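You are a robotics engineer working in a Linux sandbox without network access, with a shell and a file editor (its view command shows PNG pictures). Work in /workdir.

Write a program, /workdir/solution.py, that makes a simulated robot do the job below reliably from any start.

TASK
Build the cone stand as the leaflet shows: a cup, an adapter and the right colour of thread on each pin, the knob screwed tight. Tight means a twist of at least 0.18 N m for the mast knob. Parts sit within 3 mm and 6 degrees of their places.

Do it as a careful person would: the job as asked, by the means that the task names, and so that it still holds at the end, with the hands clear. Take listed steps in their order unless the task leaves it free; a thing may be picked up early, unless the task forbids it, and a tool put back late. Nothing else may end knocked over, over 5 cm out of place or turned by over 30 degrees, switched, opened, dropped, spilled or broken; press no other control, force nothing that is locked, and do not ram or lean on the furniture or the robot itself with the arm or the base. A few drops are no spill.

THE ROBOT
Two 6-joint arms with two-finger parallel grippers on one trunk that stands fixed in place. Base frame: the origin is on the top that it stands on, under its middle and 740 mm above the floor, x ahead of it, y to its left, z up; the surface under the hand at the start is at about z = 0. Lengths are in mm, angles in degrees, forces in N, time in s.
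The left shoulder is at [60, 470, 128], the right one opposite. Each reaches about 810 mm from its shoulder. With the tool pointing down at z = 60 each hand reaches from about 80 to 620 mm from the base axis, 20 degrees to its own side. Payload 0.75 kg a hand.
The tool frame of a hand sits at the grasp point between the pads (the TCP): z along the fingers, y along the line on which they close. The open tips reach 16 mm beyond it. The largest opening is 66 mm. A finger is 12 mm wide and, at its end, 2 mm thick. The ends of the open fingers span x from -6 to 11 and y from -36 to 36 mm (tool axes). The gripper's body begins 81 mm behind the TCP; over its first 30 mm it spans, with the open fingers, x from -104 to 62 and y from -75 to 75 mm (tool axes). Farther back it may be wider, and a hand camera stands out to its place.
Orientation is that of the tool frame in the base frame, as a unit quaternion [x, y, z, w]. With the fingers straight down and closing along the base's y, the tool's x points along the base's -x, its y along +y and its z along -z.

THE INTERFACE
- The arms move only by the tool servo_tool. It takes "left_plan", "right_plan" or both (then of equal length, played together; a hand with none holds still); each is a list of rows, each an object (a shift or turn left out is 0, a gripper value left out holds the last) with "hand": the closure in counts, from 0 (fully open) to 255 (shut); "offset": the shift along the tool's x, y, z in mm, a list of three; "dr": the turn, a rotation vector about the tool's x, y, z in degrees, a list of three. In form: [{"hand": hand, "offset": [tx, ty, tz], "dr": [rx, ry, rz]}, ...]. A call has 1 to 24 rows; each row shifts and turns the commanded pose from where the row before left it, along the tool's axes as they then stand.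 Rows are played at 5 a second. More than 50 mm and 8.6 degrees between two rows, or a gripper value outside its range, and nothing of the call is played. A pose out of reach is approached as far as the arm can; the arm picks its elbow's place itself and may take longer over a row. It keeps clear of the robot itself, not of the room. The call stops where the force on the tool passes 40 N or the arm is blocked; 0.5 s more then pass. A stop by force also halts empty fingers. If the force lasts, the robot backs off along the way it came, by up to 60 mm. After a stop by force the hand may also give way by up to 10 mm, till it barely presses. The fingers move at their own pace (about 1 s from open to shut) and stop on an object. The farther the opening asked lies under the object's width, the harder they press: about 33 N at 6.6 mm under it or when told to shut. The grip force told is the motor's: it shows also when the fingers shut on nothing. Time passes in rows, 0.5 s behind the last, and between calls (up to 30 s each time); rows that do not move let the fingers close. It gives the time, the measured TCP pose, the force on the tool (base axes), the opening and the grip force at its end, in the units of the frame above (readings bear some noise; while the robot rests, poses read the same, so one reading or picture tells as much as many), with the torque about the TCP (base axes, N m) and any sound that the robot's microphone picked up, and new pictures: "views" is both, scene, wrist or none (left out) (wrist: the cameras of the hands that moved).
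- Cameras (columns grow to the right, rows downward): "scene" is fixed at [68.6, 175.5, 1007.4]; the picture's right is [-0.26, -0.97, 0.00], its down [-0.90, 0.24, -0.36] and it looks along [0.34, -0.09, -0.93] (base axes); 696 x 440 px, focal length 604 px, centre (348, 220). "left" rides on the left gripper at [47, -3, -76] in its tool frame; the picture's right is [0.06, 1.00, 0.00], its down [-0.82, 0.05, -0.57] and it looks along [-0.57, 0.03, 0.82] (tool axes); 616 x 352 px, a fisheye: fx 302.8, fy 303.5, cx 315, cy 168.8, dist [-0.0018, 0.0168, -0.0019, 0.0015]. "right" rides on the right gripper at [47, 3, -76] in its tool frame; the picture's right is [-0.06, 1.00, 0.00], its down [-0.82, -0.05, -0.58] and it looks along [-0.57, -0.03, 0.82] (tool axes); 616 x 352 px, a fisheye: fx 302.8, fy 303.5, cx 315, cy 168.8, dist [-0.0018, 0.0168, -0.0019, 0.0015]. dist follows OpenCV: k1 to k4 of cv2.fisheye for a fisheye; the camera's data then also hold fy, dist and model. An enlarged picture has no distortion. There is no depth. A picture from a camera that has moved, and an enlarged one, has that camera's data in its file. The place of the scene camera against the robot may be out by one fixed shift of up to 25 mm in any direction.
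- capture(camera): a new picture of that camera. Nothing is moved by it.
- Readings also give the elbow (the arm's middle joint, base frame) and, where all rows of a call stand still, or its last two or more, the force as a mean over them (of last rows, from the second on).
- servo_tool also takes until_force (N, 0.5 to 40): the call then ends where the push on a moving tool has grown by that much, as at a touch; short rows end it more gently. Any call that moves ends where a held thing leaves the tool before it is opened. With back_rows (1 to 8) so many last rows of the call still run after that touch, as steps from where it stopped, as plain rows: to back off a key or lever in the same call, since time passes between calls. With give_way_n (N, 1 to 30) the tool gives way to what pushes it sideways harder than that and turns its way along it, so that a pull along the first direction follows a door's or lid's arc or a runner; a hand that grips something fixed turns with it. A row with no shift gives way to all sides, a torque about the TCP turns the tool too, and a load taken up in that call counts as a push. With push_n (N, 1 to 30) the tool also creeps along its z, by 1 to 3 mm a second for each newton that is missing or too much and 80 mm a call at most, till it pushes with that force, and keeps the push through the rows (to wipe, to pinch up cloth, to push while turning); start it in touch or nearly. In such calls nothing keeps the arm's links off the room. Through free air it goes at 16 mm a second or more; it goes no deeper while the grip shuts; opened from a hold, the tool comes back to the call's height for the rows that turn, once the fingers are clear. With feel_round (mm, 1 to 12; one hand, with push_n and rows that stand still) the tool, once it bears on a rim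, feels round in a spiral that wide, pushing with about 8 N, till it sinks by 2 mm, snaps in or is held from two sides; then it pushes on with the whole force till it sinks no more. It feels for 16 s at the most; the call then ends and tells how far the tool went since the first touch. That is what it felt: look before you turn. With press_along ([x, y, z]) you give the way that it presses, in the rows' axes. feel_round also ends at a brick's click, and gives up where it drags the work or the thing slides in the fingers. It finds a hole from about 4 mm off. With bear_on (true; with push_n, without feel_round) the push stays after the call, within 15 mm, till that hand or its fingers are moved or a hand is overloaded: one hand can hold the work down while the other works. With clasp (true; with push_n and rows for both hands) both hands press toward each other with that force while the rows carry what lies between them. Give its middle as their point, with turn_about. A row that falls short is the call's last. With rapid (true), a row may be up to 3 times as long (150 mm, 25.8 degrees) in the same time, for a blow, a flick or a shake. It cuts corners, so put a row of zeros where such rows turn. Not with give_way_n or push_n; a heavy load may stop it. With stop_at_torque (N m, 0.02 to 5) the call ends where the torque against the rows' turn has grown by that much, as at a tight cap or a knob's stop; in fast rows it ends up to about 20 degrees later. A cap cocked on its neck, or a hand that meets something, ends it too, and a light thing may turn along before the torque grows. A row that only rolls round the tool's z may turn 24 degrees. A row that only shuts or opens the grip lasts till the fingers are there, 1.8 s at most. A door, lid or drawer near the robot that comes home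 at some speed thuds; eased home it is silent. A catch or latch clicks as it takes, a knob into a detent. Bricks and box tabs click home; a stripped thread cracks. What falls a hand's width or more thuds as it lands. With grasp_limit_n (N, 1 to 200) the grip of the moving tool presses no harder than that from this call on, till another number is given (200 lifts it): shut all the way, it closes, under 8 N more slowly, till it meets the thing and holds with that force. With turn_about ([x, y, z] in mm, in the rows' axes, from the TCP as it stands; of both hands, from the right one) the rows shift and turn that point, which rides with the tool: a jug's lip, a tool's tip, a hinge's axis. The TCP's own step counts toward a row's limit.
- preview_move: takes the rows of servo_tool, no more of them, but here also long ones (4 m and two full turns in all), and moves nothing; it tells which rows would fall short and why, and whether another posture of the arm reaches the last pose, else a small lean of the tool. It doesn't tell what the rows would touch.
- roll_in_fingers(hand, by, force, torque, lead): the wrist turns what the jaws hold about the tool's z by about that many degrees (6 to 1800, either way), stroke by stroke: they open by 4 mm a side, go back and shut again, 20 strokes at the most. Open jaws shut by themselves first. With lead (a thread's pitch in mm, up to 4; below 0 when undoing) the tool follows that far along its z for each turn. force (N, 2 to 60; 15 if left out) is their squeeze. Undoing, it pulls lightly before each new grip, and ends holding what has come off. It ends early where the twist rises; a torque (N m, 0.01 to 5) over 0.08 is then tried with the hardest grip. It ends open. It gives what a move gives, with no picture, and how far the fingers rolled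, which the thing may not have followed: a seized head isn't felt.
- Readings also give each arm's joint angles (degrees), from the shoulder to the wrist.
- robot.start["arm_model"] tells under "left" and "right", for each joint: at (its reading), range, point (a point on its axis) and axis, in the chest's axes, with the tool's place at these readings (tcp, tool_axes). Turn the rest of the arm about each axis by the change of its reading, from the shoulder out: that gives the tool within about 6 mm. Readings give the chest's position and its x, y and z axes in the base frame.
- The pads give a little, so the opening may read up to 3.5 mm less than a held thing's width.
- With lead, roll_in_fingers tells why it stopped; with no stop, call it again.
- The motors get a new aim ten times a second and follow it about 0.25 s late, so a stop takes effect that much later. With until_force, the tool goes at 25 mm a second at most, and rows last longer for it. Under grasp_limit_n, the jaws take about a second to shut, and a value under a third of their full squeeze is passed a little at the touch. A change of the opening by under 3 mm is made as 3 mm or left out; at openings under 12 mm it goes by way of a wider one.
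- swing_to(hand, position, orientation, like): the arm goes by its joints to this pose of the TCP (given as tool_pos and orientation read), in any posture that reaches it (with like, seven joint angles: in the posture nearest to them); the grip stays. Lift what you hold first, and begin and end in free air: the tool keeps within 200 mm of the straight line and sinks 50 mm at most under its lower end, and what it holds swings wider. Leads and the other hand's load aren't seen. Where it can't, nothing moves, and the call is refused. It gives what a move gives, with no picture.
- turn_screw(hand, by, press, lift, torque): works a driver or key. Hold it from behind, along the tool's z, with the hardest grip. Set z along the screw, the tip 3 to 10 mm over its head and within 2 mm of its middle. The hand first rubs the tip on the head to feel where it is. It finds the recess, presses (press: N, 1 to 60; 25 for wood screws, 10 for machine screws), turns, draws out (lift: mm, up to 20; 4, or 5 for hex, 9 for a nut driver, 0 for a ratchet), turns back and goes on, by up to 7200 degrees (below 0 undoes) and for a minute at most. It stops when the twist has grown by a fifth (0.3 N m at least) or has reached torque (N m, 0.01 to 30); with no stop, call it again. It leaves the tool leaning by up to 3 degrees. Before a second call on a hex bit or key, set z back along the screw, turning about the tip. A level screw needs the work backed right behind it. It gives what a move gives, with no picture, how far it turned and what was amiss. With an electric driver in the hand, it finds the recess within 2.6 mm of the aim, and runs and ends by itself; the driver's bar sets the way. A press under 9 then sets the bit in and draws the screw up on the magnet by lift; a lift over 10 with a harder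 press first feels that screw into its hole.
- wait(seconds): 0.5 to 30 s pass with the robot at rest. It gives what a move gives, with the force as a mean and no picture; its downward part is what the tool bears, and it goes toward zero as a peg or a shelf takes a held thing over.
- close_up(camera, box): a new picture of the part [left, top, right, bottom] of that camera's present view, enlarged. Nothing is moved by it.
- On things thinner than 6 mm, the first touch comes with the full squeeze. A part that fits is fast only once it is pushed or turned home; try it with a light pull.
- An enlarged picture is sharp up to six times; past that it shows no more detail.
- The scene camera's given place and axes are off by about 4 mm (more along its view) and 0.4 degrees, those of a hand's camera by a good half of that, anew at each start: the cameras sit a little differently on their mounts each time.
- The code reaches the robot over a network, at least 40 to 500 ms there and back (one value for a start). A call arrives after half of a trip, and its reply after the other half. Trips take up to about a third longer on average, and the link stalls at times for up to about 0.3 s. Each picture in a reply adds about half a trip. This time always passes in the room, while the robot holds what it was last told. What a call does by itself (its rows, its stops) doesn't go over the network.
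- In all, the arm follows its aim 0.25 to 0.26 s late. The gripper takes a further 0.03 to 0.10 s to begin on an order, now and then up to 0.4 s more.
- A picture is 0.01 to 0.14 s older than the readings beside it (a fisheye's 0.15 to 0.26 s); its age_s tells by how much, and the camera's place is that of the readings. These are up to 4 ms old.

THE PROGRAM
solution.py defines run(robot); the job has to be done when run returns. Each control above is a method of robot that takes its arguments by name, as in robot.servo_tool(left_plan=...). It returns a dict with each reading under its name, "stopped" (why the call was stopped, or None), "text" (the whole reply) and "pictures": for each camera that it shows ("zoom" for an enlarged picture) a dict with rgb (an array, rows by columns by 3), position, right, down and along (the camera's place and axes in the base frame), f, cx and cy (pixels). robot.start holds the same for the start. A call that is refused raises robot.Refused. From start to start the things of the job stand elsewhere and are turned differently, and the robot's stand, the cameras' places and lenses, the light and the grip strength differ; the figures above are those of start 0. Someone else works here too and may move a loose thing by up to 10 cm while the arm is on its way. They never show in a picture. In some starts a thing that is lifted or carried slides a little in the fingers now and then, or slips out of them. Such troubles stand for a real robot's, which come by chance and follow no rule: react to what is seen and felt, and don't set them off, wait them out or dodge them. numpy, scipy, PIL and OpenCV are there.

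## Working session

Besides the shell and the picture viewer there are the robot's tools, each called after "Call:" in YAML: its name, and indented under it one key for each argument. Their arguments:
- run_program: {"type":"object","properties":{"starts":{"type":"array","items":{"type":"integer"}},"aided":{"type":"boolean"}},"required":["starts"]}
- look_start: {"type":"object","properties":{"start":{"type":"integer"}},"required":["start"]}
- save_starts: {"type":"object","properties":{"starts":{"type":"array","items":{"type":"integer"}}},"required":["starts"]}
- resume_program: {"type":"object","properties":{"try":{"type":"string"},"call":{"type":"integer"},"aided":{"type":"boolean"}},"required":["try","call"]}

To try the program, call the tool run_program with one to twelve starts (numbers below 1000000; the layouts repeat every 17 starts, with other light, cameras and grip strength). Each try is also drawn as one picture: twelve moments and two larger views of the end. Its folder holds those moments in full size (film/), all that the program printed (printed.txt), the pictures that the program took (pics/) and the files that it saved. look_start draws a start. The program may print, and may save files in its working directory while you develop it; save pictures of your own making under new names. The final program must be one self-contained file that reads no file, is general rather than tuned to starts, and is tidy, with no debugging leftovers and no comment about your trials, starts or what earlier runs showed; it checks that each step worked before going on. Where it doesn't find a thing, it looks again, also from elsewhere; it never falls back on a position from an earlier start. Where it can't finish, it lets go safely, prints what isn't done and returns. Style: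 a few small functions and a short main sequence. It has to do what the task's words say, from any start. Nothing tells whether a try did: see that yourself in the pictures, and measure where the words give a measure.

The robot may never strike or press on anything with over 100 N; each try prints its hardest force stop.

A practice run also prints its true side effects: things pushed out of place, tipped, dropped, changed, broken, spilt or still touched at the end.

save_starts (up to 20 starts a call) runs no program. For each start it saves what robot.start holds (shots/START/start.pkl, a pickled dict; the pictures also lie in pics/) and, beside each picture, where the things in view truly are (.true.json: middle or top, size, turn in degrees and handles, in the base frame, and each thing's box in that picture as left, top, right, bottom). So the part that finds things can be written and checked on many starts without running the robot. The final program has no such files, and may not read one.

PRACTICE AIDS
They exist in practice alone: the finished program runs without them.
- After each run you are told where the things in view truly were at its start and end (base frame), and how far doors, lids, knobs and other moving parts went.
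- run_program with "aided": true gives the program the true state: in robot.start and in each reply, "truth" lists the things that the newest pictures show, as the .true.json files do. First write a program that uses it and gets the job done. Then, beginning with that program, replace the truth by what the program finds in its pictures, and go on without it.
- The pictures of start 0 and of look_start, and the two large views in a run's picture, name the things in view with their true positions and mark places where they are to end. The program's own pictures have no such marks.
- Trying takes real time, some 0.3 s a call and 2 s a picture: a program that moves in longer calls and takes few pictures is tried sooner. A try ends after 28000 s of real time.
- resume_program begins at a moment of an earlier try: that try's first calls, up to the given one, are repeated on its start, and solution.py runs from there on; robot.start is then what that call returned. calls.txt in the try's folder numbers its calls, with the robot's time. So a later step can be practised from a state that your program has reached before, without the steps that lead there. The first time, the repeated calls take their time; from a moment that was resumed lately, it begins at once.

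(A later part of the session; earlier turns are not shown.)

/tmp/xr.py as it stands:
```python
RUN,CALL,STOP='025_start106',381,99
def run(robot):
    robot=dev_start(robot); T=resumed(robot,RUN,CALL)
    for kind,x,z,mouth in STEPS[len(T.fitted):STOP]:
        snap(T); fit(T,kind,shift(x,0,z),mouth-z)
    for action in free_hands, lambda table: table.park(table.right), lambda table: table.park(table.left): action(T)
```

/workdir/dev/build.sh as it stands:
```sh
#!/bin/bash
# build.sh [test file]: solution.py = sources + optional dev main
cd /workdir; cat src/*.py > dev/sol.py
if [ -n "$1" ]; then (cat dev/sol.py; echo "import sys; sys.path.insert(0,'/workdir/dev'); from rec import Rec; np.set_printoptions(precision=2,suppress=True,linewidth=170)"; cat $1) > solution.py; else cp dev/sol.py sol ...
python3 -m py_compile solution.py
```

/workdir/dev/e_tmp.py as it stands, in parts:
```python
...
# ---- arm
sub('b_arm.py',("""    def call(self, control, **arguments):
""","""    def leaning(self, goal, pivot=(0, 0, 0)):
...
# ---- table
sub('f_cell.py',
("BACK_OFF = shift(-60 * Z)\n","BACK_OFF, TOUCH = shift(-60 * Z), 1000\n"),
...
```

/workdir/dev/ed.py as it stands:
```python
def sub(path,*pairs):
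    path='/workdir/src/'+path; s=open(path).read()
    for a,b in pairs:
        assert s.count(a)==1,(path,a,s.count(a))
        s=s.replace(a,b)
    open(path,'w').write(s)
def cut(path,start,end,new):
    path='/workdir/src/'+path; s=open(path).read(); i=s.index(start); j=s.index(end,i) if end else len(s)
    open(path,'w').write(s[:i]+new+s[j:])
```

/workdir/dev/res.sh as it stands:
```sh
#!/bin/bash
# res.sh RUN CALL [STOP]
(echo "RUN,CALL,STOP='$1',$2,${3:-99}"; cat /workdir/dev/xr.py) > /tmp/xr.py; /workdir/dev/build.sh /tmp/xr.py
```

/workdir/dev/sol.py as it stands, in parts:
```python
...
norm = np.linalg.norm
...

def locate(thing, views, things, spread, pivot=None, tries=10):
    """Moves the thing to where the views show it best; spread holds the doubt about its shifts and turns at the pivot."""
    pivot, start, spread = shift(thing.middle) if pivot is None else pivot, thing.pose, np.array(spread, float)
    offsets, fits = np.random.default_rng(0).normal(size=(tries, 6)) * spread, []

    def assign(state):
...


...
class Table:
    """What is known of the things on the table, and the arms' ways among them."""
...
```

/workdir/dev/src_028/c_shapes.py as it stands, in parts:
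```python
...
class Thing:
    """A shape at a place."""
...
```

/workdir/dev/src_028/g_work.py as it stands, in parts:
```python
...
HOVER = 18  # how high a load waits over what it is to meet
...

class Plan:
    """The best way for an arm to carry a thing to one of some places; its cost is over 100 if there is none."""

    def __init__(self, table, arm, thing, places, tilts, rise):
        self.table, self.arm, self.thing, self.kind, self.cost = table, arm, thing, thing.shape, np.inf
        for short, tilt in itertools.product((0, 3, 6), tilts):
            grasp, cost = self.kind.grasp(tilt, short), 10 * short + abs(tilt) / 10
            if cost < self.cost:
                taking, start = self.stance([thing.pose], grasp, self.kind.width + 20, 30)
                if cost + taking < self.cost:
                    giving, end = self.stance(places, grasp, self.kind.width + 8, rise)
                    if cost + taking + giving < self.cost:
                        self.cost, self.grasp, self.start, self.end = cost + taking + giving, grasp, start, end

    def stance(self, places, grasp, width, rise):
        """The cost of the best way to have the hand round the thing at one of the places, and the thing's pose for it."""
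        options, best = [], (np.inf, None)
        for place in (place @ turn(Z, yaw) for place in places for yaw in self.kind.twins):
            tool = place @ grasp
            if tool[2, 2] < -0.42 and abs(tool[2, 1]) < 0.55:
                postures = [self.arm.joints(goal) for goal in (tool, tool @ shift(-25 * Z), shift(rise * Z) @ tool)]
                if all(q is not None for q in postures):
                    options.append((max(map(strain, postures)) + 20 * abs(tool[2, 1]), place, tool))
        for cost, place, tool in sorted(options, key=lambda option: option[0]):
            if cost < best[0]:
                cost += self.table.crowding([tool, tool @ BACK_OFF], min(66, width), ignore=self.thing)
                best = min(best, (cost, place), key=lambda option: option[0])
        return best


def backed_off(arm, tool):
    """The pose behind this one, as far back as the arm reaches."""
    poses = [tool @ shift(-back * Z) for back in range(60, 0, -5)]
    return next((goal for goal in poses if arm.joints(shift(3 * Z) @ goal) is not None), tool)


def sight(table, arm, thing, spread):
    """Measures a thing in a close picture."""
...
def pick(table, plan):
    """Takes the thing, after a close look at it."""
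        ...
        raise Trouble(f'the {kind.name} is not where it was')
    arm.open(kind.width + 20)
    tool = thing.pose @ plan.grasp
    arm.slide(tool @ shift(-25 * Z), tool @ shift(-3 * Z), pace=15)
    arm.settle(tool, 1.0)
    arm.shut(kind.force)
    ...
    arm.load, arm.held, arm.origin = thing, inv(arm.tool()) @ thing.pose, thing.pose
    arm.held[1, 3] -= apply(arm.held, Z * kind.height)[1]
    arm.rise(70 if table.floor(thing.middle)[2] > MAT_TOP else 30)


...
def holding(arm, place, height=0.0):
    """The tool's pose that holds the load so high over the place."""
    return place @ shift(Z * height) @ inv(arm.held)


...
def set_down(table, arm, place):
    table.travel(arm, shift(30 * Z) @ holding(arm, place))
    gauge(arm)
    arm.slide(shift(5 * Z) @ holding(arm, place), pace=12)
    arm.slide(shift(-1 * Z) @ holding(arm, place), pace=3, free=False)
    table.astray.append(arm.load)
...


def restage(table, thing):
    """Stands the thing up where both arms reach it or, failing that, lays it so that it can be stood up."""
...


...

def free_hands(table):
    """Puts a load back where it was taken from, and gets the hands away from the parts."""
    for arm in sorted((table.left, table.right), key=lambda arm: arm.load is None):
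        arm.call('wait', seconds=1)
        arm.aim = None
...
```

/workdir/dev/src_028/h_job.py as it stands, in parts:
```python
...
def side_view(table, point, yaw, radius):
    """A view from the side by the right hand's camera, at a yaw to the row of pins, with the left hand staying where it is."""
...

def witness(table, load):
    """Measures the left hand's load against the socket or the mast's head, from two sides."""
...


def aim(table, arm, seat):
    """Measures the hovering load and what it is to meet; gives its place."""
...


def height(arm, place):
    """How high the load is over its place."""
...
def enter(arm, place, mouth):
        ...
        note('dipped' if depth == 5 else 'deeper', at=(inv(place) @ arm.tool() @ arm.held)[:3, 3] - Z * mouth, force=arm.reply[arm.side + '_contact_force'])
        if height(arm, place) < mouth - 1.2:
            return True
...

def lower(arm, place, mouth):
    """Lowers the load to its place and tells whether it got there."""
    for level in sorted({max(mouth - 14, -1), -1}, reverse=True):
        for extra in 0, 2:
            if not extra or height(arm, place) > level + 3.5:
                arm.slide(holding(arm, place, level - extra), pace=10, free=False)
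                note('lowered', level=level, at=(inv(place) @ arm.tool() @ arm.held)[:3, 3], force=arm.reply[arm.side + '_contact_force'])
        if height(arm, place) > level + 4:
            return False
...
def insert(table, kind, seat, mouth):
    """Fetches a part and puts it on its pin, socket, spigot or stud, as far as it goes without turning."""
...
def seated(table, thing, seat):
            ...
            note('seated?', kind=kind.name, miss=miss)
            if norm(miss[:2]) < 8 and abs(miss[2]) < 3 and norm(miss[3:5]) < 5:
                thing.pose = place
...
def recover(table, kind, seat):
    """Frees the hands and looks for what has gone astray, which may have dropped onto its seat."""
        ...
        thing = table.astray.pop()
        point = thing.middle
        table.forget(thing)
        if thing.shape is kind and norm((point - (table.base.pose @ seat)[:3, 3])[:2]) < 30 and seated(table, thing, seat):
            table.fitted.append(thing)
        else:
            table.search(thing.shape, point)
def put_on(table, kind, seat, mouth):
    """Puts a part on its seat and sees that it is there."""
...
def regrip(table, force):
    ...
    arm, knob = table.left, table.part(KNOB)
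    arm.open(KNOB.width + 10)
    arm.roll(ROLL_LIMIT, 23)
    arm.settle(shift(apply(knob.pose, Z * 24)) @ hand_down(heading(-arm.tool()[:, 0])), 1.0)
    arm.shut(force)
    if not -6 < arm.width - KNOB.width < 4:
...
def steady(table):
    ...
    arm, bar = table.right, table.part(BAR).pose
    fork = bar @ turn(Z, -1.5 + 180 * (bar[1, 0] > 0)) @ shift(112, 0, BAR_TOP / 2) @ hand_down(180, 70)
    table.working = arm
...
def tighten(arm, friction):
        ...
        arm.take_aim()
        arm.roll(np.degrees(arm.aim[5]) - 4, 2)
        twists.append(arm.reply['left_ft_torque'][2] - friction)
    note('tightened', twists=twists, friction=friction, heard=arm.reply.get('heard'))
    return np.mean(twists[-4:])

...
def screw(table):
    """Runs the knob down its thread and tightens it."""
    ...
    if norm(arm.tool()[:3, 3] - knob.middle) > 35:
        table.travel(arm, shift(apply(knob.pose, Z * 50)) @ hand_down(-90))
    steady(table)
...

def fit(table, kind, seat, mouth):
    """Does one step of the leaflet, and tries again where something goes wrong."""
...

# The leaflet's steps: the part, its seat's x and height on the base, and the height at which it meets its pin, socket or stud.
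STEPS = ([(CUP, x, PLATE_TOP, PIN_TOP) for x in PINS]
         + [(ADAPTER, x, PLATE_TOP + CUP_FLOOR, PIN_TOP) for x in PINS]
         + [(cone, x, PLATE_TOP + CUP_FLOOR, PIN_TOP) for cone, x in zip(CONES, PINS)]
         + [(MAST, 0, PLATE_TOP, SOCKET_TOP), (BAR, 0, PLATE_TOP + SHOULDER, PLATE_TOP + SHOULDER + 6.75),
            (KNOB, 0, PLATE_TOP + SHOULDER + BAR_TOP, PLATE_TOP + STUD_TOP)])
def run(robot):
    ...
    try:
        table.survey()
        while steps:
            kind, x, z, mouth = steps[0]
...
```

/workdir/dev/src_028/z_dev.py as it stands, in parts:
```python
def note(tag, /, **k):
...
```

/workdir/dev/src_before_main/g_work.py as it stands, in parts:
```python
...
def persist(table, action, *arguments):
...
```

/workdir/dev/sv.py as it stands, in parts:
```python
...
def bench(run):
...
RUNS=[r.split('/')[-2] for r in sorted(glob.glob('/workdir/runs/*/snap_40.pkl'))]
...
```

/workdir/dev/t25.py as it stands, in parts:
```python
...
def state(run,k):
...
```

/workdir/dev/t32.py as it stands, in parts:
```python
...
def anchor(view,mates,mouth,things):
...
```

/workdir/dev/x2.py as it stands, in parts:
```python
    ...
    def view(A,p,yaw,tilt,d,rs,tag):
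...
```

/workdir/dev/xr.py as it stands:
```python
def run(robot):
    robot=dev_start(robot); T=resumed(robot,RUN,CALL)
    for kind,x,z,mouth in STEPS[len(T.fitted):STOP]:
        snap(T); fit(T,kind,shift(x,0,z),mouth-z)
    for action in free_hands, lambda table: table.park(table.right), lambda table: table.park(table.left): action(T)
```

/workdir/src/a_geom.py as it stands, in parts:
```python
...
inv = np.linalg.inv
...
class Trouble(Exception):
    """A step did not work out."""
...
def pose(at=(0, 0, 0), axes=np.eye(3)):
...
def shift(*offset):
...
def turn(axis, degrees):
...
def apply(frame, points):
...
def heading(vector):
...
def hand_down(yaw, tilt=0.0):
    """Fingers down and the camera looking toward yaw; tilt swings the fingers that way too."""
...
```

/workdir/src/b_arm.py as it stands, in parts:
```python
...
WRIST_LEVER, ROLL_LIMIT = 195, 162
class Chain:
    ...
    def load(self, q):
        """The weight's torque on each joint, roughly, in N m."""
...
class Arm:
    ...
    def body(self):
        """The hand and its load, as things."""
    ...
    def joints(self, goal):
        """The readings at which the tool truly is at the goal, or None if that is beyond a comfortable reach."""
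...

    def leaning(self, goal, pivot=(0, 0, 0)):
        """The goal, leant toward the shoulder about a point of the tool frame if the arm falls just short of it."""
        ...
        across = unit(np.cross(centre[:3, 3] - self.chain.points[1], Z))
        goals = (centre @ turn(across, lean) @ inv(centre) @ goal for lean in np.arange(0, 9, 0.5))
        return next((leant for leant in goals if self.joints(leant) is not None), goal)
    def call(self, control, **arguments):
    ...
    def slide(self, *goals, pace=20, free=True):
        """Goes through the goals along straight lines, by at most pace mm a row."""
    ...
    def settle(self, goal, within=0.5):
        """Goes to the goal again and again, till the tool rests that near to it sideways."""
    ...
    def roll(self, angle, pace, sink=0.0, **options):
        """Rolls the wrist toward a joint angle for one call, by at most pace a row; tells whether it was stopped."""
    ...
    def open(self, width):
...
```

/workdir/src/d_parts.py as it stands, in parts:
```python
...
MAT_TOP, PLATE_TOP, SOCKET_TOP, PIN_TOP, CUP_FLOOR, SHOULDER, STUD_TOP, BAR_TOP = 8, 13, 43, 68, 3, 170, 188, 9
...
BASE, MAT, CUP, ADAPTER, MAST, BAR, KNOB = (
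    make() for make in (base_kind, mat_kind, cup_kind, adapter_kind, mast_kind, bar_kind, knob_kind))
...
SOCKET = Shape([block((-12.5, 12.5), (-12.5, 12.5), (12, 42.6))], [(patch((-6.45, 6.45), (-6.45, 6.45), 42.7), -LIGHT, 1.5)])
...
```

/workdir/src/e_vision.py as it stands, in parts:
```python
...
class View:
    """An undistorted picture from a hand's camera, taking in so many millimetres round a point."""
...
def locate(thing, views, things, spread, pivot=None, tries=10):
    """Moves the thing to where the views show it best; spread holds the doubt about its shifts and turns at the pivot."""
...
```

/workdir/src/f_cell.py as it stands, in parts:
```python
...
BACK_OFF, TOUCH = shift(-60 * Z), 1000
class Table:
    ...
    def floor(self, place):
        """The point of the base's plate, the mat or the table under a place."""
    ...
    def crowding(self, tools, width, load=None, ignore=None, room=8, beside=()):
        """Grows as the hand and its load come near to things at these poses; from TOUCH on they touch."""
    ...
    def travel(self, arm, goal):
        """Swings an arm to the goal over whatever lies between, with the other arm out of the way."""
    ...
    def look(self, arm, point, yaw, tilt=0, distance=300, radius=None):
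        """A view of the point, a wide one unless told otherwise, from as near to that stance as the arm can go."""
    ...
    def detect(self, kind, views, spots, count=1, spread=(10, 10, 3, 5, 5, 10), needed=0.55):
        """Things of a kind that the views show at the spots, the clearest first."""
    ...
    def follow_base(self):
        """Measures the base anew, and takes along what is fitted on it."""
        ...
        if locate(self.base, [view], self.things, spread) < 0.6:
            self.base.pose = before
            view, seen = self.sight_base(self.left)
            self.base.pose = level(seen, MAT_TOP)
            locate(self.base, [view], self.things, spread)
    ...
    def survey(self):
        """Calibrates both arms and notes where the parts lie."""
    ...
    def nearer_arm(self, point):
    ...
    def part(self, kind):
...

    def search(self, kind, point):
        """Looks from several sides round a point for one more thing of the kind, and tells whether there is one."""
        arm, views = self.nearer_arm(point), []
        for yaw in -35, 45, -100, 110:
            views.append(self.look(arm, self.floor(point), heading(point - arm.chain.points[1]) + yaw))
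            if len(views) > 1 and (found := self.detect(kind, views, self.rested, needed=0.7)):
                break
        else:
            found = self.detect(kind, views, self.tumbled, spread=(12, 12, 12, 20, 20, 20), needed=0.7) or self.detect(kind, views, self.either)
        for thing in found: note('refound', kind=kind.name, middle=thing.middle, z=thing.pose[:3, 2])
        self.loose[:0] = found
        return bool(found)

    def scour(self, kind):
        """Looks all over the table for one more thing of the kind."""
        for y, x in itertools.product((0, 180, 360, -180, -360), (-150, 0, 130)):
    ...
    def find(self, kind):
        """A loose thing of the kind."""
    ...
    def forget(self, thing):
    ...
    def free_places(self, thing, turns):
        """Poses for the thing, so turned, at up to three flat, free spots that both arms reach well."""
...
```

```bash
cd /workdir/dev; python3 st.py 028 | cut -c1-170; grep -h "dipped\|deeper" ../runs/028_*/log.txt | awk '{print $2, $0}' | sed 's/force.*//' | python3 -c "
import sys,re,numpy as np
z=[(l.split()[0],float(re.search(r'\[(.*)\]',l)[1].split()[2])) for l in sys.stdin]
for k in 'dipped','deeper': print(k,np.histogram([b for a,b in z if a==k],np.arange(-8,3,.5))[0])
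print(np.arange(-8,3,.5))"
```

```text
_start114 577 head score=0.60 lift=-0.10 skew=-2.46
_start116 854 head score=0.62 lift=-0.29 skew=-0.39
_start118 637 head score=0.65 lift=0.05 skew=-0.17
_start119 684 head score=0.68 lift=-0.18 skew=-1.37
_start120 694 head score=0.66 lift=-0.11 skew=-1.53
_start121 845 head score=0.74 lift=-0.10 skew=-1.24
_start122 548 head score=0.65 lift=0.01 skew=-2.10
_start124 873 head score=0.30 lift=0.47 skew=-0.19
_start124 876 head score=0.70 lift=-0.25 skew=-1.48
_start126 718 head score=0.69 lift=-0.14 skew=-0.95
_start129 994 head score=0.70 lift=-0.16 skew=-1.49
cup pecks [(1, 48)]
adapter pecks [(1, 48)]
cone pecks [(1, 48)]
mast pecks [(1, 13), (6, 3)]
bar pecks [(1, 7), (2, 2), (3, 2), (4, 1)]
knob pecks [(1, 10), (6, 1)]
('aim', 'base', 'adapter') 48 score pct 0/5/50 [0.77 0.84 0.91]
('aim', 'base', 'cone') 48 score pct 0/5/50 [0.76 0.81 0.93]
('aim', 'base', 'cup') 49 score pct 0/5/50 [0.82 0.85 0.91]
('check_head', 'bar', '') 11 score pct 0/5/50 [0.63 0.73 0.91]
('check_head', 'knob', '') 11 score pct 0/5/50 [0.3  0.45 0.66]
('detect', 'cone', '') 3 score pct 0/5/50 [0.63 0.63 0.67]
('detect', 'cup', '') 2 score pct 0/5/50 [0.61 0.61 0.63]
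('detect', 'knob', '') 4 score pct 0/5/50 [0.35 0.38 0.55]
('detect', 'mast', '') 2 score pct 0/5/50 [0.64 0.65 0.73]
('gauge', 'adapter', '') 66 score pct 0/5/50 [0.48 0.68 0.87]
('gauge', 'bar', '') 21 score pct 0/5/50 [0.78 0.8  0.83]
('gauge', 'cone', '') 77 score pct 0/5/50 [0.   0.31 0.82]
('gauge', 'cup', '') 51 score pct 0/5/50 [0.   0.68 0.74]
('gauge', 'knob', '') 57 score pct 0/5/50 [0.27 0.69 0.81]
('gauge', 'mast', '') 52 score pct 0/5/50 [0.67 0.69 0.75]
('seated', 'adapter', '') 51 score pct 0/5/50 [0.06 0.45 0.87]
('seated', 'bar', '') 12 score pct 0/5/50 [0.88 0.88 0.92]
('seated', 'cone', '') 48 score pct 0/5/50 [0.78 0.87 0.9 ]
('seated', 'cup', '') 48 score pct 0/5/50 [0.81 0.82 0.87]
('seated', 'knob', '') 4 score pct 0/5/50 [0.09 0.1  0.19]
('seated', 'mast', '') 12 score pct 0/5/50 [0.71 0.76 0.86]
('sight', 'adapter', '') 89 score pct 0/5/50 [0.   0.83 0.91]
('sight', 'bar', '') 12 score pct 0/5/50 [0.93 0.94 0.95]
('sight', 'cone', '') 101 score pct 0/5/50 [0.34 0.78 0.9 ]
('sight', 'cup', '') 54 score pct 0/5/50 [0.   0.59 0.89]
('sight', 'knob', '') 90 score pct 0/5/50 [0.16 0.77 0.83]
('sight', 'mast', '') 37 score pct 0/5/50 [0.87 0.89 0.93]
('witness', 'None', 'mast') 76 score pct 0/5/50 [0.   0.24 0.82]
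('witness', 'bar', 'bar') 21 score pct 0/5/50 [0.32 0.52 0.76]
('witness', 'knob', 'knob') 16 score pct 0/5/50 [0.36 0.41 0.51]
('witness', 'mast', 'bar') 42 score pct 0/5/50 [0.56 0.63 0.76]
('witness', 'mast', 'knob') 32 score pct 0/5/50 [0.41 0.44 0.77]
('witness', 'mast', 'mast') 31 score pct 0/5/50 [0.46 0.48 0.56]
seated cup 48 mean [ 0.16  0.04 -0.04 -0.1  -0.11  0.  ] max [0.84 0.85 1.06 0.31 0.4  0.  ]
seated adapter 48 mean [ 0.16 -0.01  0.32 -0.14 -0.24  0.  ] max [0.99 0.76 0.84 0.34 0.47 0.5 ]
seated cone 48 mean [ 0.76 -0.27  0.78 -0.08 -0.19 -0.11] max [1.91 1.75 1.28 0.3  0.39 0.87]
seated mast 12 mean [-3.66  0.13 -0.16  0.01  1.27 -0.45] max [4.97 1.82 1.51 0.27 2.29 2.03]
seated bar 12 mean [ 0.36 -0.49  0.65  0.32  0.04 -0.  ] max [1.39 1.28 1.01 0.49 0.37 0.28]
seated knob 1 mean [ 0.28  1.08 -0.71  0.18 -0.39  0.01] max [0.28 1.08 0.71 0.18 0.39 0.01]
dipped [ 2  1  5  9 21 29 21 19 20 19 16  6  3  4  2  8  9  9  3  1  2]
deeper [ 0  0  0  1  1  0  2  0  0  0  0  0  1  2  2  3 11  7  3  1  1]
[-8.  -7.5 -7.  -6.5 -6.  -5.5 -5.  -4.5 -4.  -3.5 -3.  -2.5 -2.  -1.5
 -1.  -0.5  0.   0.5  1.   1.5  2.   2.5]
```

```bash
cd /workdir/dev; cat > e50.py <<'EOF'
from ed import *
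cut('f_cell.py','    def search(self, kind, point):','    def scour(self', '''    def search(self, kind, point):
        """Looks from several sides round a point for one more thing of the kind, and tells whether there is one."""
        arm, views = self.nearer_arm(point), []
        for yaw in -35, 45, -100, 110:
            views.append(self.look(arm, self.floor(point), heading(point - arm.chain.points[1]) + yaw))
            if len(views) > 1 and (found := self.detect(kind, views, self.rested, needed=0.7)):
                break
        for needed in 0.7, 0.55:
            found = (found or self.detect(kind, views, self.rested, needed=needed)
                     or self.detect(kind, views, self.tumbled, spread=(12, 12, 12, 20, 20, 20), needed=needed))
        for thing in found: note('refound', kind=kind.name, middle=thing.middle, z=thing.pose[:3, 2])
        self.loose[:0] = found
        return bool(found)

''')
cut('g_work.py','class Plan:','def backed_off', '''class Plan:
    """The best way for an arm to carry a thing to one of some places; it costs TOUCH or more if there is none."""

    def __init__(self, table, arm, thing, places, tilts, rise):
        self.table, self.arm, self.thing, self.kind, self.cost = table, arm, thing, thing.shape, np.inf
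        for spare, (rank, hold), short, tilt in itertools.product((20, 9), enumerate(self.kind.holds), (0, 3, 6), tilts):
            grasp, opening = self.kind.grasp(hold, tilt, short), min(66, self.kind.width + spare)
            cost = 15 * (spare < 20) + 25 * (rank > 0) + 10 * short + abs(tilt) / 10
            if cost < self.cost:
                taking, start = self.stance([thing.pose], grasp, opening, 30)
                if cost + taking < min(self.cost, TOUCH):
                    giving, end = self.stance(places, grasp, self.kind.width + 8, rise)
                    if cost + taking + giving < self.cost:
                        self.cost, self.start, self.end = cost + taking + giving, start, end
                        self.hold, self.grasp, self.opening = hold, grasp, opening

    def stance(self, places, grasp, width, rise):
        """The cost of the best way to have the hand round the thing at one of the places, and the thing's pose for it."""
        arm, options, best = self.arm, [], (np.inf, None)
        for place in (place @ turn(Z, yaw) for place in places for yaw in self.kind.twins):
            tool = place @ grasp
            if tool[2, 2] < -0.42 and abs(tool[2, 1]) < 0.55 and arm.joints(arm.leaning(tool, most=3)) is not None:
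                postures = [arm.joints(arm.leaning(goal)) for goal in (tool, tool @ shift(-25 * Z), shift(rise * Z) @ tool)]
                if all(q is not None for q in postures):
                    options.append((max(map(strain, postures)) + 20 * abs(tool[2, 1]), place, tool))
        for cost, place, tool in sorted(options, key=lambda option: option[0]):
            if cost < best[0]:
                cost += self.table.crowding([tool, tool @ BACK_OFF], width, ignore=self.thing)
                best = min(best, (cost, place), key=lambda option: option[0])
        return best


''')
sub('b_arm.py',("def leaning(self, goal, pivot=(0, 0, 0)):","def leaning(self, goal, pivot=(0, 0, 0), most=9):"),("np.arange(0, 9, 0.5))","np.arange(0, most, 0.5))"))
sub('g_work.py',("""    arm.open(kind.width + 20)
    tool = thing.pose @ plan.grasp
    arm.slide(tool @ shift(-25 * Z), tool @ shift(-3 * Z), pace=15)
    arm.settle(tool, 1.0)""","""    arm.open(plan.opening)
    tool = thing.pose @ plan.grasp
    arm.slide(*(arm.leaning(tool @ shift(-back * Z)) for back in (25, 3)), pace=15)
    arm.settle(arm.leaning(tool), 1.0)"""),
("apply(arm.held, Z * kind.height)[1]","apply(arm.held, plan.hold)[1]"),
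("    return place @ shift(Z * height) @ inv(arm.held)","    return arm.leaning(place @ shift(Z * height) @ inv(arm.held), arm.held[:3, 3])"),
("    table.travel(arm, shift(30 * Z) @ holding(arm, place))","    table.travel(arm, holding(arm, shift(30 * Z) @ place))"),
("    arm.slide(shift(5 * Z) @ holding(arm, place), pace=12)","    arm.slide(holding(arm, shift(5 * Z) @ place), pace=12)"),
("    arm.slide(shift(-1 * Z) @ holding(arm, place), pace=3, free=False)","    arm.slide(holding(arm, shift(-1 * Z) @ place), pace=3, free=False)"),
("arm.call('wait', seconds=1)","arm.call('wait', seconds=2)"))
cut('g_work.py','def restage','def free_hands','''def restage(table, thing, patience):
    """Sets the thing down where both arms reach it: in its usual way or, failing that, so that it can be set up next."""
    kind, plans = thing.shape, []
    tilts = [0] + [way * tilt for tilt in (10, 20, 35, 45, 55, 70, 90, 110, 125, 140) for way in (1, -1)]
    for rest, yaws in (kind.rests[0], (90, -90)), (kind.lying, (45, 175, -45, -175)):
        if not plans or min(plan.cost for plan in plans) > patience:
            places = table.free_places(thing, [turn(Z, yaw) @ rest for yaw in yaws])
            plans += [Plan(table, arm, thing, places, tilts, 30) for arm in (table.left, table.right)]
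    plan = min(plans, key=lambda plan: plan.cost)
    if plan.cost >= TOUCH:
        table.astray.append(thing)
        raise Trouble(f'the {kind.name} lies where no hand can take it')
    pick(table, plan)
    set_down(table, plan.arm, plan.end)


def fetch(table, kind, place, rise):
    """Gets a part into the left hand, so held that it can go to the place; gives that place as the hand needs it turned."""
    for patience in 100, 200, 300, 400:
        thing = table.find(kind)
        plan = Plan(table, table.left, thing, [place], kind.tilts, rise)
        if plan.cost < patience:
            pick(table, plan)
            return plan.end
        restage(table, thing, patience)
    raise Trouble(f'the {kind.name} cannot be brought within reach')


''')
cut('h_job.py','def witness','def aim(','''def anchor(view, mates, mouth, things):
    """Corrects the view's camera by how it shows the mates round the mouth: roughly by the first, finely by the last."""
    rough = (1.5, 1.5, .7, .1, .1, 1) if view.arm.side == 'left' else (4, 4, 3.5, .1, .1, 2)
    for mate, spread in (mates[0], rough), (mates[-1], (.7, .7, .5, .1, .1, 1)):
        seen = Thing(mate.shape, mate.pose)
        score = locate(seen, [view], [thing for thing in things if thing is not mate], spread, shift(mouth))
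        view.fix = shift(mouth - apply(seen.pose @ inv(mate.pose), mouth)) @ view.fix
    if score < 0.45:
        raise Trouble('the socket or the mast is not where it was')
    return view


def witness(table, load):
    """Measures the left hand's load against the socket or the mast's head, from two sides."""
    arm, mast, bar = table.left, table.part(MAST), table.part(BAR)
    mouth, things = apply(table.base.pose, Z * (PLATE_TOP + STUD_TOP if mast else SOCKET_TOP)), table.things + arm.body()
    if load.shape is MAST:
        mates = [table.base, Thing(SOCKET, table.base.pose)]
        sights = [(View(arm, mouth + 20 * Z, 45), mates), (side_view(table, mouth + 20 * Z, -42, 45), mates)]
    elif load.shape is BAR:
        yaws = sorted((-50, -18), key=lambda yaw: abs(yaw + 90 - heading(table.right.tool()[:, 2])))
        sights = [(side_view(table, mouth, yaw, 65), [mast]) for yaw in yaws]
    else:
        sights = [(View(arm, mouth, 65), [bar]), (side_view(table, mouth, -50, 35), [bar, mast])]
    views = [anchor(view, mates, mouth, things) for view, mates in sights]
    pivot, spread = pose(load.pose[:3, 3], arm.tool()[:3, :3]), (3, 1.5, 3, 1.5, 5 if load.shape is MAST else 2, 1)
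    if locate(load, views, things[:-1], spread, pivot, tries=20) > 0.4:
        arm.held = inv(arm.tool()) @ load.pose


''')
sub('h_job.py',("        base.pose = before\n        raise Trouble('the base is not where it was')","        base.pose = before\n        table.astray.append(base)\n        raise Trouble('the base is not where it was')"),
("< mouth - 1.2","< mouth - 2.2"),
("""    for level in sorted({max(mouth - 14, -1), -1}, reverse=True):
        for extra in 0, 2:
            if not extra or height(arm, place) > level + 3.5:
                arm.slide(holding(arm, place, level - extra), pace=10, free=False)
                note('lowered', level=level,""","""    for stage in sorted({max(mouth - 14, -1), -1}, reverse=True):
        for extra in 0, 2:
            if not extra or height(arm, place) > stage + 3.5:
                arm.slide(holding(arm, place, stage - extra), pace=10, free=False)
                note('lowered', level=stage,"""),
("> level + 4:","> stage + 4:"),
("abs(miss[2]) < 3 and","-3 < miss[2] < (8 if kind is KNOB else 3) and"),
("""        point = thing.middle
        table.forget(thing)
        if thing.shape is kind and""","""        point = thing.middle
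        table.forget(thing)
        if thing is table.base:
            table.follow_base()
        elif thing.shape is kind and"""),
("""    arm.open(KNOB.width + 10)
    arm.roll(ROLL_LIMIT, 23)
    arm.settle(shift(apply(knob.pose, Z * 24)) @ hand_down(heading(-arm.tool()[:, 0])), 1.0)
""","""    arm.open(KNOB.width + 28)
    arm.roll(ROLL_LIMIT, 23)
    before = knob.pose
    if sight(table, arm, knob, (2, 2, 2, .1, .1, .1)) < 0.5:
        knob.pose = before
    arm.settle(arm.leaning(shift(apply(knob.pose, Z * 22)) @ hand_down(heading(-arm.tool()[:, 0])), Z * 12), 1.0)
"""),
("turn(Z, -1.5 + 180 * (bar[1, 0] > 0))","turn(Z, 180 * (bar[1, 0] > 0))"),
("""        arm.roll(np.degrees(arm.aim[5]) - 4, 2)
""","""        arm.roll(np.degrees(arm.aim[5]) - 4, 2)
        if arm.width < KNOB.width - 6:
            return 0
"""),
("        table.travel(arm, shift(apply(knob.pose, Z * 50)) @ hand_down(-90))","        table.travel(arm, backed_off(arm, arm.leaning(shift(apply(knob.pose, Z * 35)) @ hand_down(-90))))"),
)
cut('h_job.py','def fit(table','# The leaflet','''def persist(table, action, remedy, tries):
    """Does an action; where something goes wrong, applies the remedy and tries again."""
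    for attempt in range(tries):
        try:
            if attempt:
                remedy()
            return action()
        except (Trouble, table.left.robot.Refused) as trouble:
            note('TROUBLE', what=str(trouble))
            reason = trouble
    raise Trouble(reason)


def fit(table, kind, seat, mouth):
    """Does one step of the leaflet."""
    count = len(table.fitted)

    def step():
        if len(table.fitted) == count:
            put_on(table, kind, seat, mouth)
        if kind is KNOB:
            screw(table)
    persist(table, step, lambda: recover(table, kind, seat), 10)


''')
sub('h_job.py',("        table.survey()\n","        persist(table, table.survey, lambda: free_hands(table), 3)\n"))
EOF
python3 e50.py && ./build.sh && grep -n "self.width\|\.height" ../src/*.py | head; grep -h "shut .*width" ../runs/028_*/log.txt | awk '{print $(NF-1)}' | sort | uniq -c | sort -k2 -t= -n | awk '{printf "%s:%s ", $2,$1}'; grep -h "stroke" ../runs/028_*/log.txt | head -30
```

```text
../src/b_arm.py:103:        return [Thing(PALM, tool), Thing(fingers(round(self.width)), tool)] + load
width=3.10:1 width=10.90:1 width=11.00:4 width=11.10:11 width=11.20:7 width=11.30:2 width=19.60:6 width=19.70:4 width=19.80:12 width=19.90:4 width=20.00:5 width=20.10:1 width=20.20:2 width=20.30:2 width=20.40:7 width=20.50:1 width=20.60:1 width=20.70:2 width=20.80:2 width=20.90:1 width=21.00:3 width=21.10:9 width=21.20:14 width=21.30:1 width=21.40:5 width=24.00:3 width=24.40:6 width=24.60:5 width=24.80:11 width=25.00:11 width=25.10:2 width=25.20:12 width=33.20:1 width=33.30:1 width=33.60:2 width=33.70:2 width=33.80:4 width=34.00:4 width=34.20:3 width=34.30:1 width=34.40:4 width=34.50:3 width=34.60:4 width=34.70:2 width=34.80:11 width=34.90:6 width=35.00:4 width=35.10:1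 width=35.20:5 width=35.30:2 width=35.40:2 width=35.50:5 width=35.60:3 width=35.80:2 width=36.10:1 width=36.40:1 width=48.70:1 width=48.80:15 width=48.90:5 width=49.00:2 width=49.20:2 width=49.30:1 width=50.40:23 width=50.60:1 500 stroke Tq=0.09 w=25.20
504 stroke Tq=0.07 w=25.40
508 stroke Tq=0.06 w=25.40
513 stroke Tq=0.10 w=25.40
518 stroke Tq=0.03 w=25.40
526 stroke Tq=0.08 w=25.40
662 stroke Tq=0.05 w=24.10
666 stroke Tq=0.04 w=24.30
670 stroke Tq=0.05 w=24.30
674 stroke Tq=0.05 w=24.80
678 stroke Tq=0.08 w=24.80
683 stroke Tq=0.04 w=25.40
536 stroke Tq=0.06 w=25.20
542 stroke Tq=0.07 w=25.20
550 stroke Tq=0.03 w=25.20
554 stroke Tq=0.04 w=25.40
562 stroke Tq=0.05 w=25.40
570 stroke Tq=0.10 w=25.40
625 stroke Tq=0.03 w=25.20
629 stroke Tq=0.02 w=25.40
634 stroke Tq=0.06 w=25.40
638 stroke Tq=0.05 w=25.40
642 stroke Tq=0.09 w=25.20
647 stroke Tq=0.07 w=25.40
616 stroke Tq=0.05 w=25.10
622 stroke Tq=0.06 w=25.10
626 stroke Tq=0.03 w=25.10
630 stroke Tq=0.03 w=24.80
634 stroke Tq=0.07 w=24.60
640 stroke Tq=0.05 w=24.80
```

```bash
cd /workdir/dev; cat > e51.py <<'EOF'
from ed import *
sub('h_job.py',("table.things + arm.body()\n","table.things + arm.body()[:2]\n"),("anchor(view, mates, mouth, things) for view","anchor(view, mates, mouth, things + [load]) for view"),("views, things[:-1], spread","views, things, spread"))
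EOF
python3 e51.py; ./build.sh; cat > t24.py <<'EOF'
from sv import *
import sol; sol.note=lambda *a,**k: None; sol.note_fit=lambda *a,**k: None
for run in RUNS[int(sys.argv[1])::2]:
    T,V,tr,S=bench(run); t0=time.process_time(); keep=list(T.fixtures),T.base,T.mat
    def cal(s,a):
        s.fixtures,s.base,s.mat=list(keep[0]),keep[1],keep[2]; return V if a is s.left else []
    Table.calibrate=cal
    T.survey(); s=''
    for n,p,tilt in tr:
        m=[t for t in T.loose if t.shape.name==n]
        d=min([norm(t.middle-p) for t in m] or [999])
        if d>3: s+=' %s d=%.0f'%(n,d)
    print(run[-3:],'%.0fs'%(time.process_time()-t0),len(T.loose),s,flush=True)
    pickle.dump([(t.shape.name,t.pose) for t in T.loose],open(f'/tmp/loose_{run}.pkl','wb'))
EOF
(OMP_NUM_THREADS=1 python3 t24.py 0 > /tmp/a.txt 2>&1 & OMP_NUM_THREADS=1 python3 t24.py 1 > /tmp/b.txt 2>&1; wait); cat /tmp/a.txt /tmp/b.txt; OMP_NUM_THREADS=1 timeout 200 python3 t21.py 028_start114 2>&1 | grep -v "detect\|found" | cut -c1-220 | head
```

```text
102 16s 15 
104 12s 15 
106 13s 15 
109 13s 15 
111 13s 15  red cone d=3
113 17s 15 
115 11s 15 
117 19s 15 
119 12s 15 
121 11s 15 
124 12s 15  red cone d=7 yellow cone d=7 green cone d=8 blue cone d=7 knob d=7
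129 11s 15 
103 11s 15 
105 12s 15  red cone d=3
108 11s 15 
110 11s 15 
112 12s 15 
114 11s 15 
116 19s 15  red cone d=4
118 11s 15 
120 12s 15 
122 11s 15 
126 11s 15 
 calibrated side=left score=0.95 errors=[ 0.15 -0.06 -0.37  0.18  0.07 -0.02 -0.09 -0.13  0.02 -4.49 -0.03 -1.02 -0.47  0.46  1.77 -0.07 -0.25  0.01] base=[387.15 111.74   8.     0.     0.   -88.39]
 calibrated side=right score=0.94 errors=[31.02  3.81 -0.96 -0.02 -0.38  0.29  1.81  0.21  0.11 -1.37  0.93  1.84 -1.01  0.78 -0.28  0.16 -0.12  0.02] base=[387.15 111.74   8.     0.     0.   -88.39]
-10 True [ 28.16   8.96  77.5    9.47 107.82  19.95]
0 True [ 47.68  25.91  55.73  12.23 105.02  50.13]
-130 True [ 41.97  15.06  83.61  -5.56  81.77 -85.66]
20 True [ 66.65  10.1   95.8  -16.27  73.87  93.34]
135 False [  47.28   17.52   76.38    4.38   81.03 -176.82]
-120 True [ 57.63  29.63  51.76  -0.02 100.89 -62.25]
-90 True [ 49.23  30.89  64.57   4.53  84.55 -39.9 ]
60 True [32.59  9.94 86.21  4.66 83.85 93.45]
```

```bash
cd /workdir/dev; cat > t36.py <<'EOF'
from t25 import *
LOG=[]
def fake_pick(T,plan):
    a=plan.arm; LOG.append('%s%.0f(t%.0f)'%(a.side[0],plan.cost,np.degrees(np.arctan2(plan.grasp[0,2],-plan.grasp[2,2])))); a.load=plan.thing
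def fake_down(T,arm,place): arm.load.pose=place; T.forget(arm.load); T.loose.insert(0,arm.load); arm.load=None
sol.pick,sol.set_down=fake_pick,fake_down
for run in RUNS[int(sys.argv[1])::2]:
    T=state(run,0); t0=time.process_time(); s=''
    for kind,x,z,m in STEPS:
        LOG.clear()
        try: fetch(T,kind,T.base.pose@shift(x,0,z),m-z+HOVER)
        except Trouble as e: LOG.append('TROUBLE '+str(e))
        T.forget(T.left.load); T.left.load=None; T.fitted.append(Thing(kind,T.base.pose@shift(x,0,z)))
        if len(LOG)>1 or kind in(MAST,BAR,KNOB) or float(LOG[0][1:].split('(')[0])>20: s+=' %s:%s'%(kind.name[:3],'>'.join(LOG))
    print(run[-3:],'L%d'%(int(run[-3:])%17),'%.0fs'%(time.process_time()-t0),s,flush=True)
EOF
(OMP_NUM_THREADS=1 python3 t36.py 0 > /tmp/a.txt 2>&1 & OMP_NUM_THREADS=1 python3 t36.py 1 > /tmp/b.txt 2>&1; wait); sort /tmp/a.txt /tmp/b.txt
```

```text
102 L0 8s  red:r7(t-45)>l0(t0) mas:l12(t60) bar:l5(t0) kno:l9(t0)
103 L1 21s  red:r15(t125)>l12(t-55)>l0(t0) mas:l11(t60) bar:l6(t0) kno:r6(t0)>l3(t0)
104 L2 12s  red:r24(t140)>r20(t-55)>l0(t0) mas:l11(t60) bar:l5(t0) kno:l8(t0)
105 L3 8s  red:r0(t0)>l0(t0) mas:l11(t60) bar:l5(t0) kno:l3(t0)
106 L4 8s  red:r8(t-45)>l0(t0) mas:l10(t60) bar:l7(t0) kno:l9(t0)
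108 L6 9s  red:r1(t10)>l0(t0) mas:l11(t60) bar:l7(t0) kno:l4(t0)
109 L7 12s  red:r12(t110)>l20(t-55)>l0(t0) mas:l12(t60) bar:l6(t0) kno:l4(t0)
110 L8 8s  red:r0(t0)>l0(t0) mas:l12(t60) bar:l5(t0) kno:l5(t0)
111 L9 10s  red:r0(t0)>l0(t0) gre:r7(t-45)>l0(t0) mas:l12(t60) bar:l5(t0) kno:l6(t0)
112 L10 13s  red:r43(t140)>l37(t-55)>l0(t0) mas:l12(t60) bar:l13(t0) kno:l5(t0)
113 L11 9s  red:r0(t0)>l0(t0) gre:r1(t0)>l0(t0) mas:l10(t60) bar:l7(t0) kno:l4(t0)
114 L12 19s  red:r0(t0)>l0(t0) gre:r0(t0)>l0(t0) mas:l10(t60) bar:l5(t0) kno:r6(t0)>l3(t0)
115 L13 9s  red:r1(t10)>l0(t0) mas:l11(t60) bar:l6(t0) kno:l8(t0)
116 L14 23s  red:r0(t0)>l0(t0) mas:l11(t60) bar:l5(t0) kno:r11(t-90)>l17(t55)>l3(t0)
117 L15 11s  cup:l41(t18) red:r0(t0)>l0(t0) yel:r0(t0)>l0(t0) gre:r0(t0)>l1(t10) mas:l11(t60) bar:l8(t10) kno:l10(t0)
118 L16 9s  cup:l35(t0) red:r0(t0)>l0(t0) mas:l11(t60) bar:l5(t0) kno:l4(t0)
119 L0 8s  red:r7(t-45)>l0(t0) mas:l11(t60) bar:l5(t0) kno:l9(t0)
120 L1 20s  red:r15(t125)>l12(t-55)>l0(t0) mas:l11(t60) bar:l5(t0) kno:r6(t0)>l3(t0)
121 L2 11s  red:r24(t140)>r20(t-55)>l0(t0) mas:l10(t60) bar:l6(t0) kno:l8(t0)
122 L3 8s  red:r0(t0)>l0(t0) mas:l11(t60) bar:l5(t0) kno:l3(t0)
124 L5 13s  red:r17(t110)>l20(t-55)>l0(t0) gre:r0(t0)>l0(t0) mas:l10(t60) bar:l6(t0) kno:l5(t0)
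126 L7 13s  red:r12(t110)>l20(t-55)>l0(t0) mas:l11(t60) bar:l5(t0) kno:l3(t0)
129 L10 12s  red:r44(t140)>l37(t-55)>l0(t0) mas:l13(t60) bar:l13(t0) kno:l4(t0)
```

```bash
cd /workdir/dev; grep snap ../runs/028_start117/log.txt | tail -4; grep snap ../runs/028_start115/log.txt | tail -4
```

```text
404 snap fitted=11
456 snap fitted=12
498 snap fitted=13
582 snap fitted=14
340 snap fitted=11
362 snap fitted=12
400 snap fitted=13
432 snap fitted=14
```

```bash
cd /workdir/dev; ./res.sh 028_start117 456
```

```text
(no output)
```

Call:
resume_program:
  try: "028_start117"
  call: 456

```text
start 117: the program crashed; ended at 1713 s after 436 calls; force stops 0; side effects: none; picture: runs/029_start117/film.png
truly, at the start (base frame, mm): cone stand base middle [377.0, 50.0, 42.0], turned -90.0 degrees; spool cup middle [487.0, 255.0, 14.0], turned 90.0 degrees; cone adapter middle [322.0, 260.0, 26.0], turned 90.0 degrees; red embroidery cone middle [463.0, -246.0, 41.0], turned 128.0 degrees; spool cup middle [405.0, 255.0, 14.0], turned 90.0 degrees; cone adapter middle [254.0, 260.0, 26.0], turned 90.0 degrees; yellow embroidery cone middle [457.0, -155.0, 41.0], turned 90.0 degrees; spool cup middle [487.0, 335.0, 14.0], turned 90.0 degrees; cone adapter middle [322.0, 330.0, 26.0], turned 90.0 degrees; green embroidery cone middle [367.0, -233.0, 41.0], turned 90.0 degrees; spool cup middle [405.0, 335.0, 14.0], turned 90.0 degrees; cone adapter middle [254.0, 330.0, 26.0], turned 90.0 degrees; blue embroidery cone middle [367.0, -155.0, 41.0], turned 90.0 degrees; square mast middle [267.0, 46.0, 24.0], turned 130.0 degrees; thread guide bar middle [487.0, 50.0, 23.0], turned -90.0 degrees; mast knob middle [213.0, -87.0, 16.0], turned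 170.0 degrees
truly, at the end (base frame, mm): cone stand base middle [377.0, 50.0, 42.0], turned -90.0 degrees; spool cup middle [377.0, 101.0, 27.0], turned 179.0 degrees; cone adapter middle [377.0, -65.0, 42.0], turned 75.0 degrees; red embroidery cone middle [378.0, 163.0, 57.0], turned -155.0 degrees; spool cup middle [377.0, 163.0, 27.0], turned 134.0 degrees; cone adapter middle [377.0, 163.0, 42.0], turned 64.0 degrees; yellow embroidery cone middle [377.0, 101.0, 57.0], turned -165.0 degrees; spool cup middle [377.0, -64.0, 27.0], turned -15.0 degrees; cone adapter middle [377.0, 102.0, 42.0], turned 138.0 degrees; green embroidery cone middle [377.0, -3.0, 57.0], turned -176.0 degrees; spool cup middle [377.0, -3.0, 27.0], turned 120.0 degrees; cone adapter middle [377.0, -3.0, 42.0], turned 96.0 degrees; blue embroidery cone middle [377.0, -65.0, 57.0], turned 164.0 degrees; square mast middle [377.0, 50.0, 115.0], turned -2.0 degrees; thread guide bar middle [377.0, 50.0, 196.0], turned -90.0 degrees; mast knob middle [377.0, 50.0, 211.0], turned 32.0 degrees
Traceback (most recent call last):
  File "solution.py", line 1452, in run
    snap(T); fit(T,kind,shift(x,0,z),mouth-z)
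             ~~~^^^^^^^^^^^^^^^^^^^^^^^^^^^^^
  File "solution.py", line 1372, in fit
    persist(table, step, lambda: recover(table, kind, seat), 10)
    ~~~~~~~^^^^^^^^^^^^^^^^^^^^^^^^^^^^^^^^^^^^^^^^^^^^^^^^^^^^^
  File "solution.py", line 1356, in persist
    return action()
  File "solution.py", line 1371, in step
    screw(table)
    ~~~~~^^^^^^^
  File "solution.py", line 1338, in screw
    regrip(table, 12)
    ~~~~~~^^^^^^^^^^^
  File "solution.py", line 1281, in regrip
    arm.roll(ROLL_LIMIT, 23)
    ~~~~~~~~^^^^^^^^^^^^^^^^
  File "solution.py", line 302, in roll
    self.take_aim()
    ~~~~~~~~~~~~~^^
  File "solution.py", line 214, in take_aim
    aim = self.aim_for(self.q)
  File "solution.py", line 209, in aim_for
    return q + np.radians((self.lag * np.c_[np.ones(6), self.chain.load(q), ways]).sum(1))
                                                        ~~~~~~~~~~~~~~~^^^
  File "solution.py", line 128, in load
    tool, points, axes = self.forward(q)
                         ~~~~~~~~~~~~^^^
  File "solution.py", line 98, in forward
    for point, axis, angle in zip(self.points, self.axes, q - self.at):
                                                          ~~^~~~~~~~~
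TypeError: unsupported operand type(s) for -: 'NoneType' and 'float'
```

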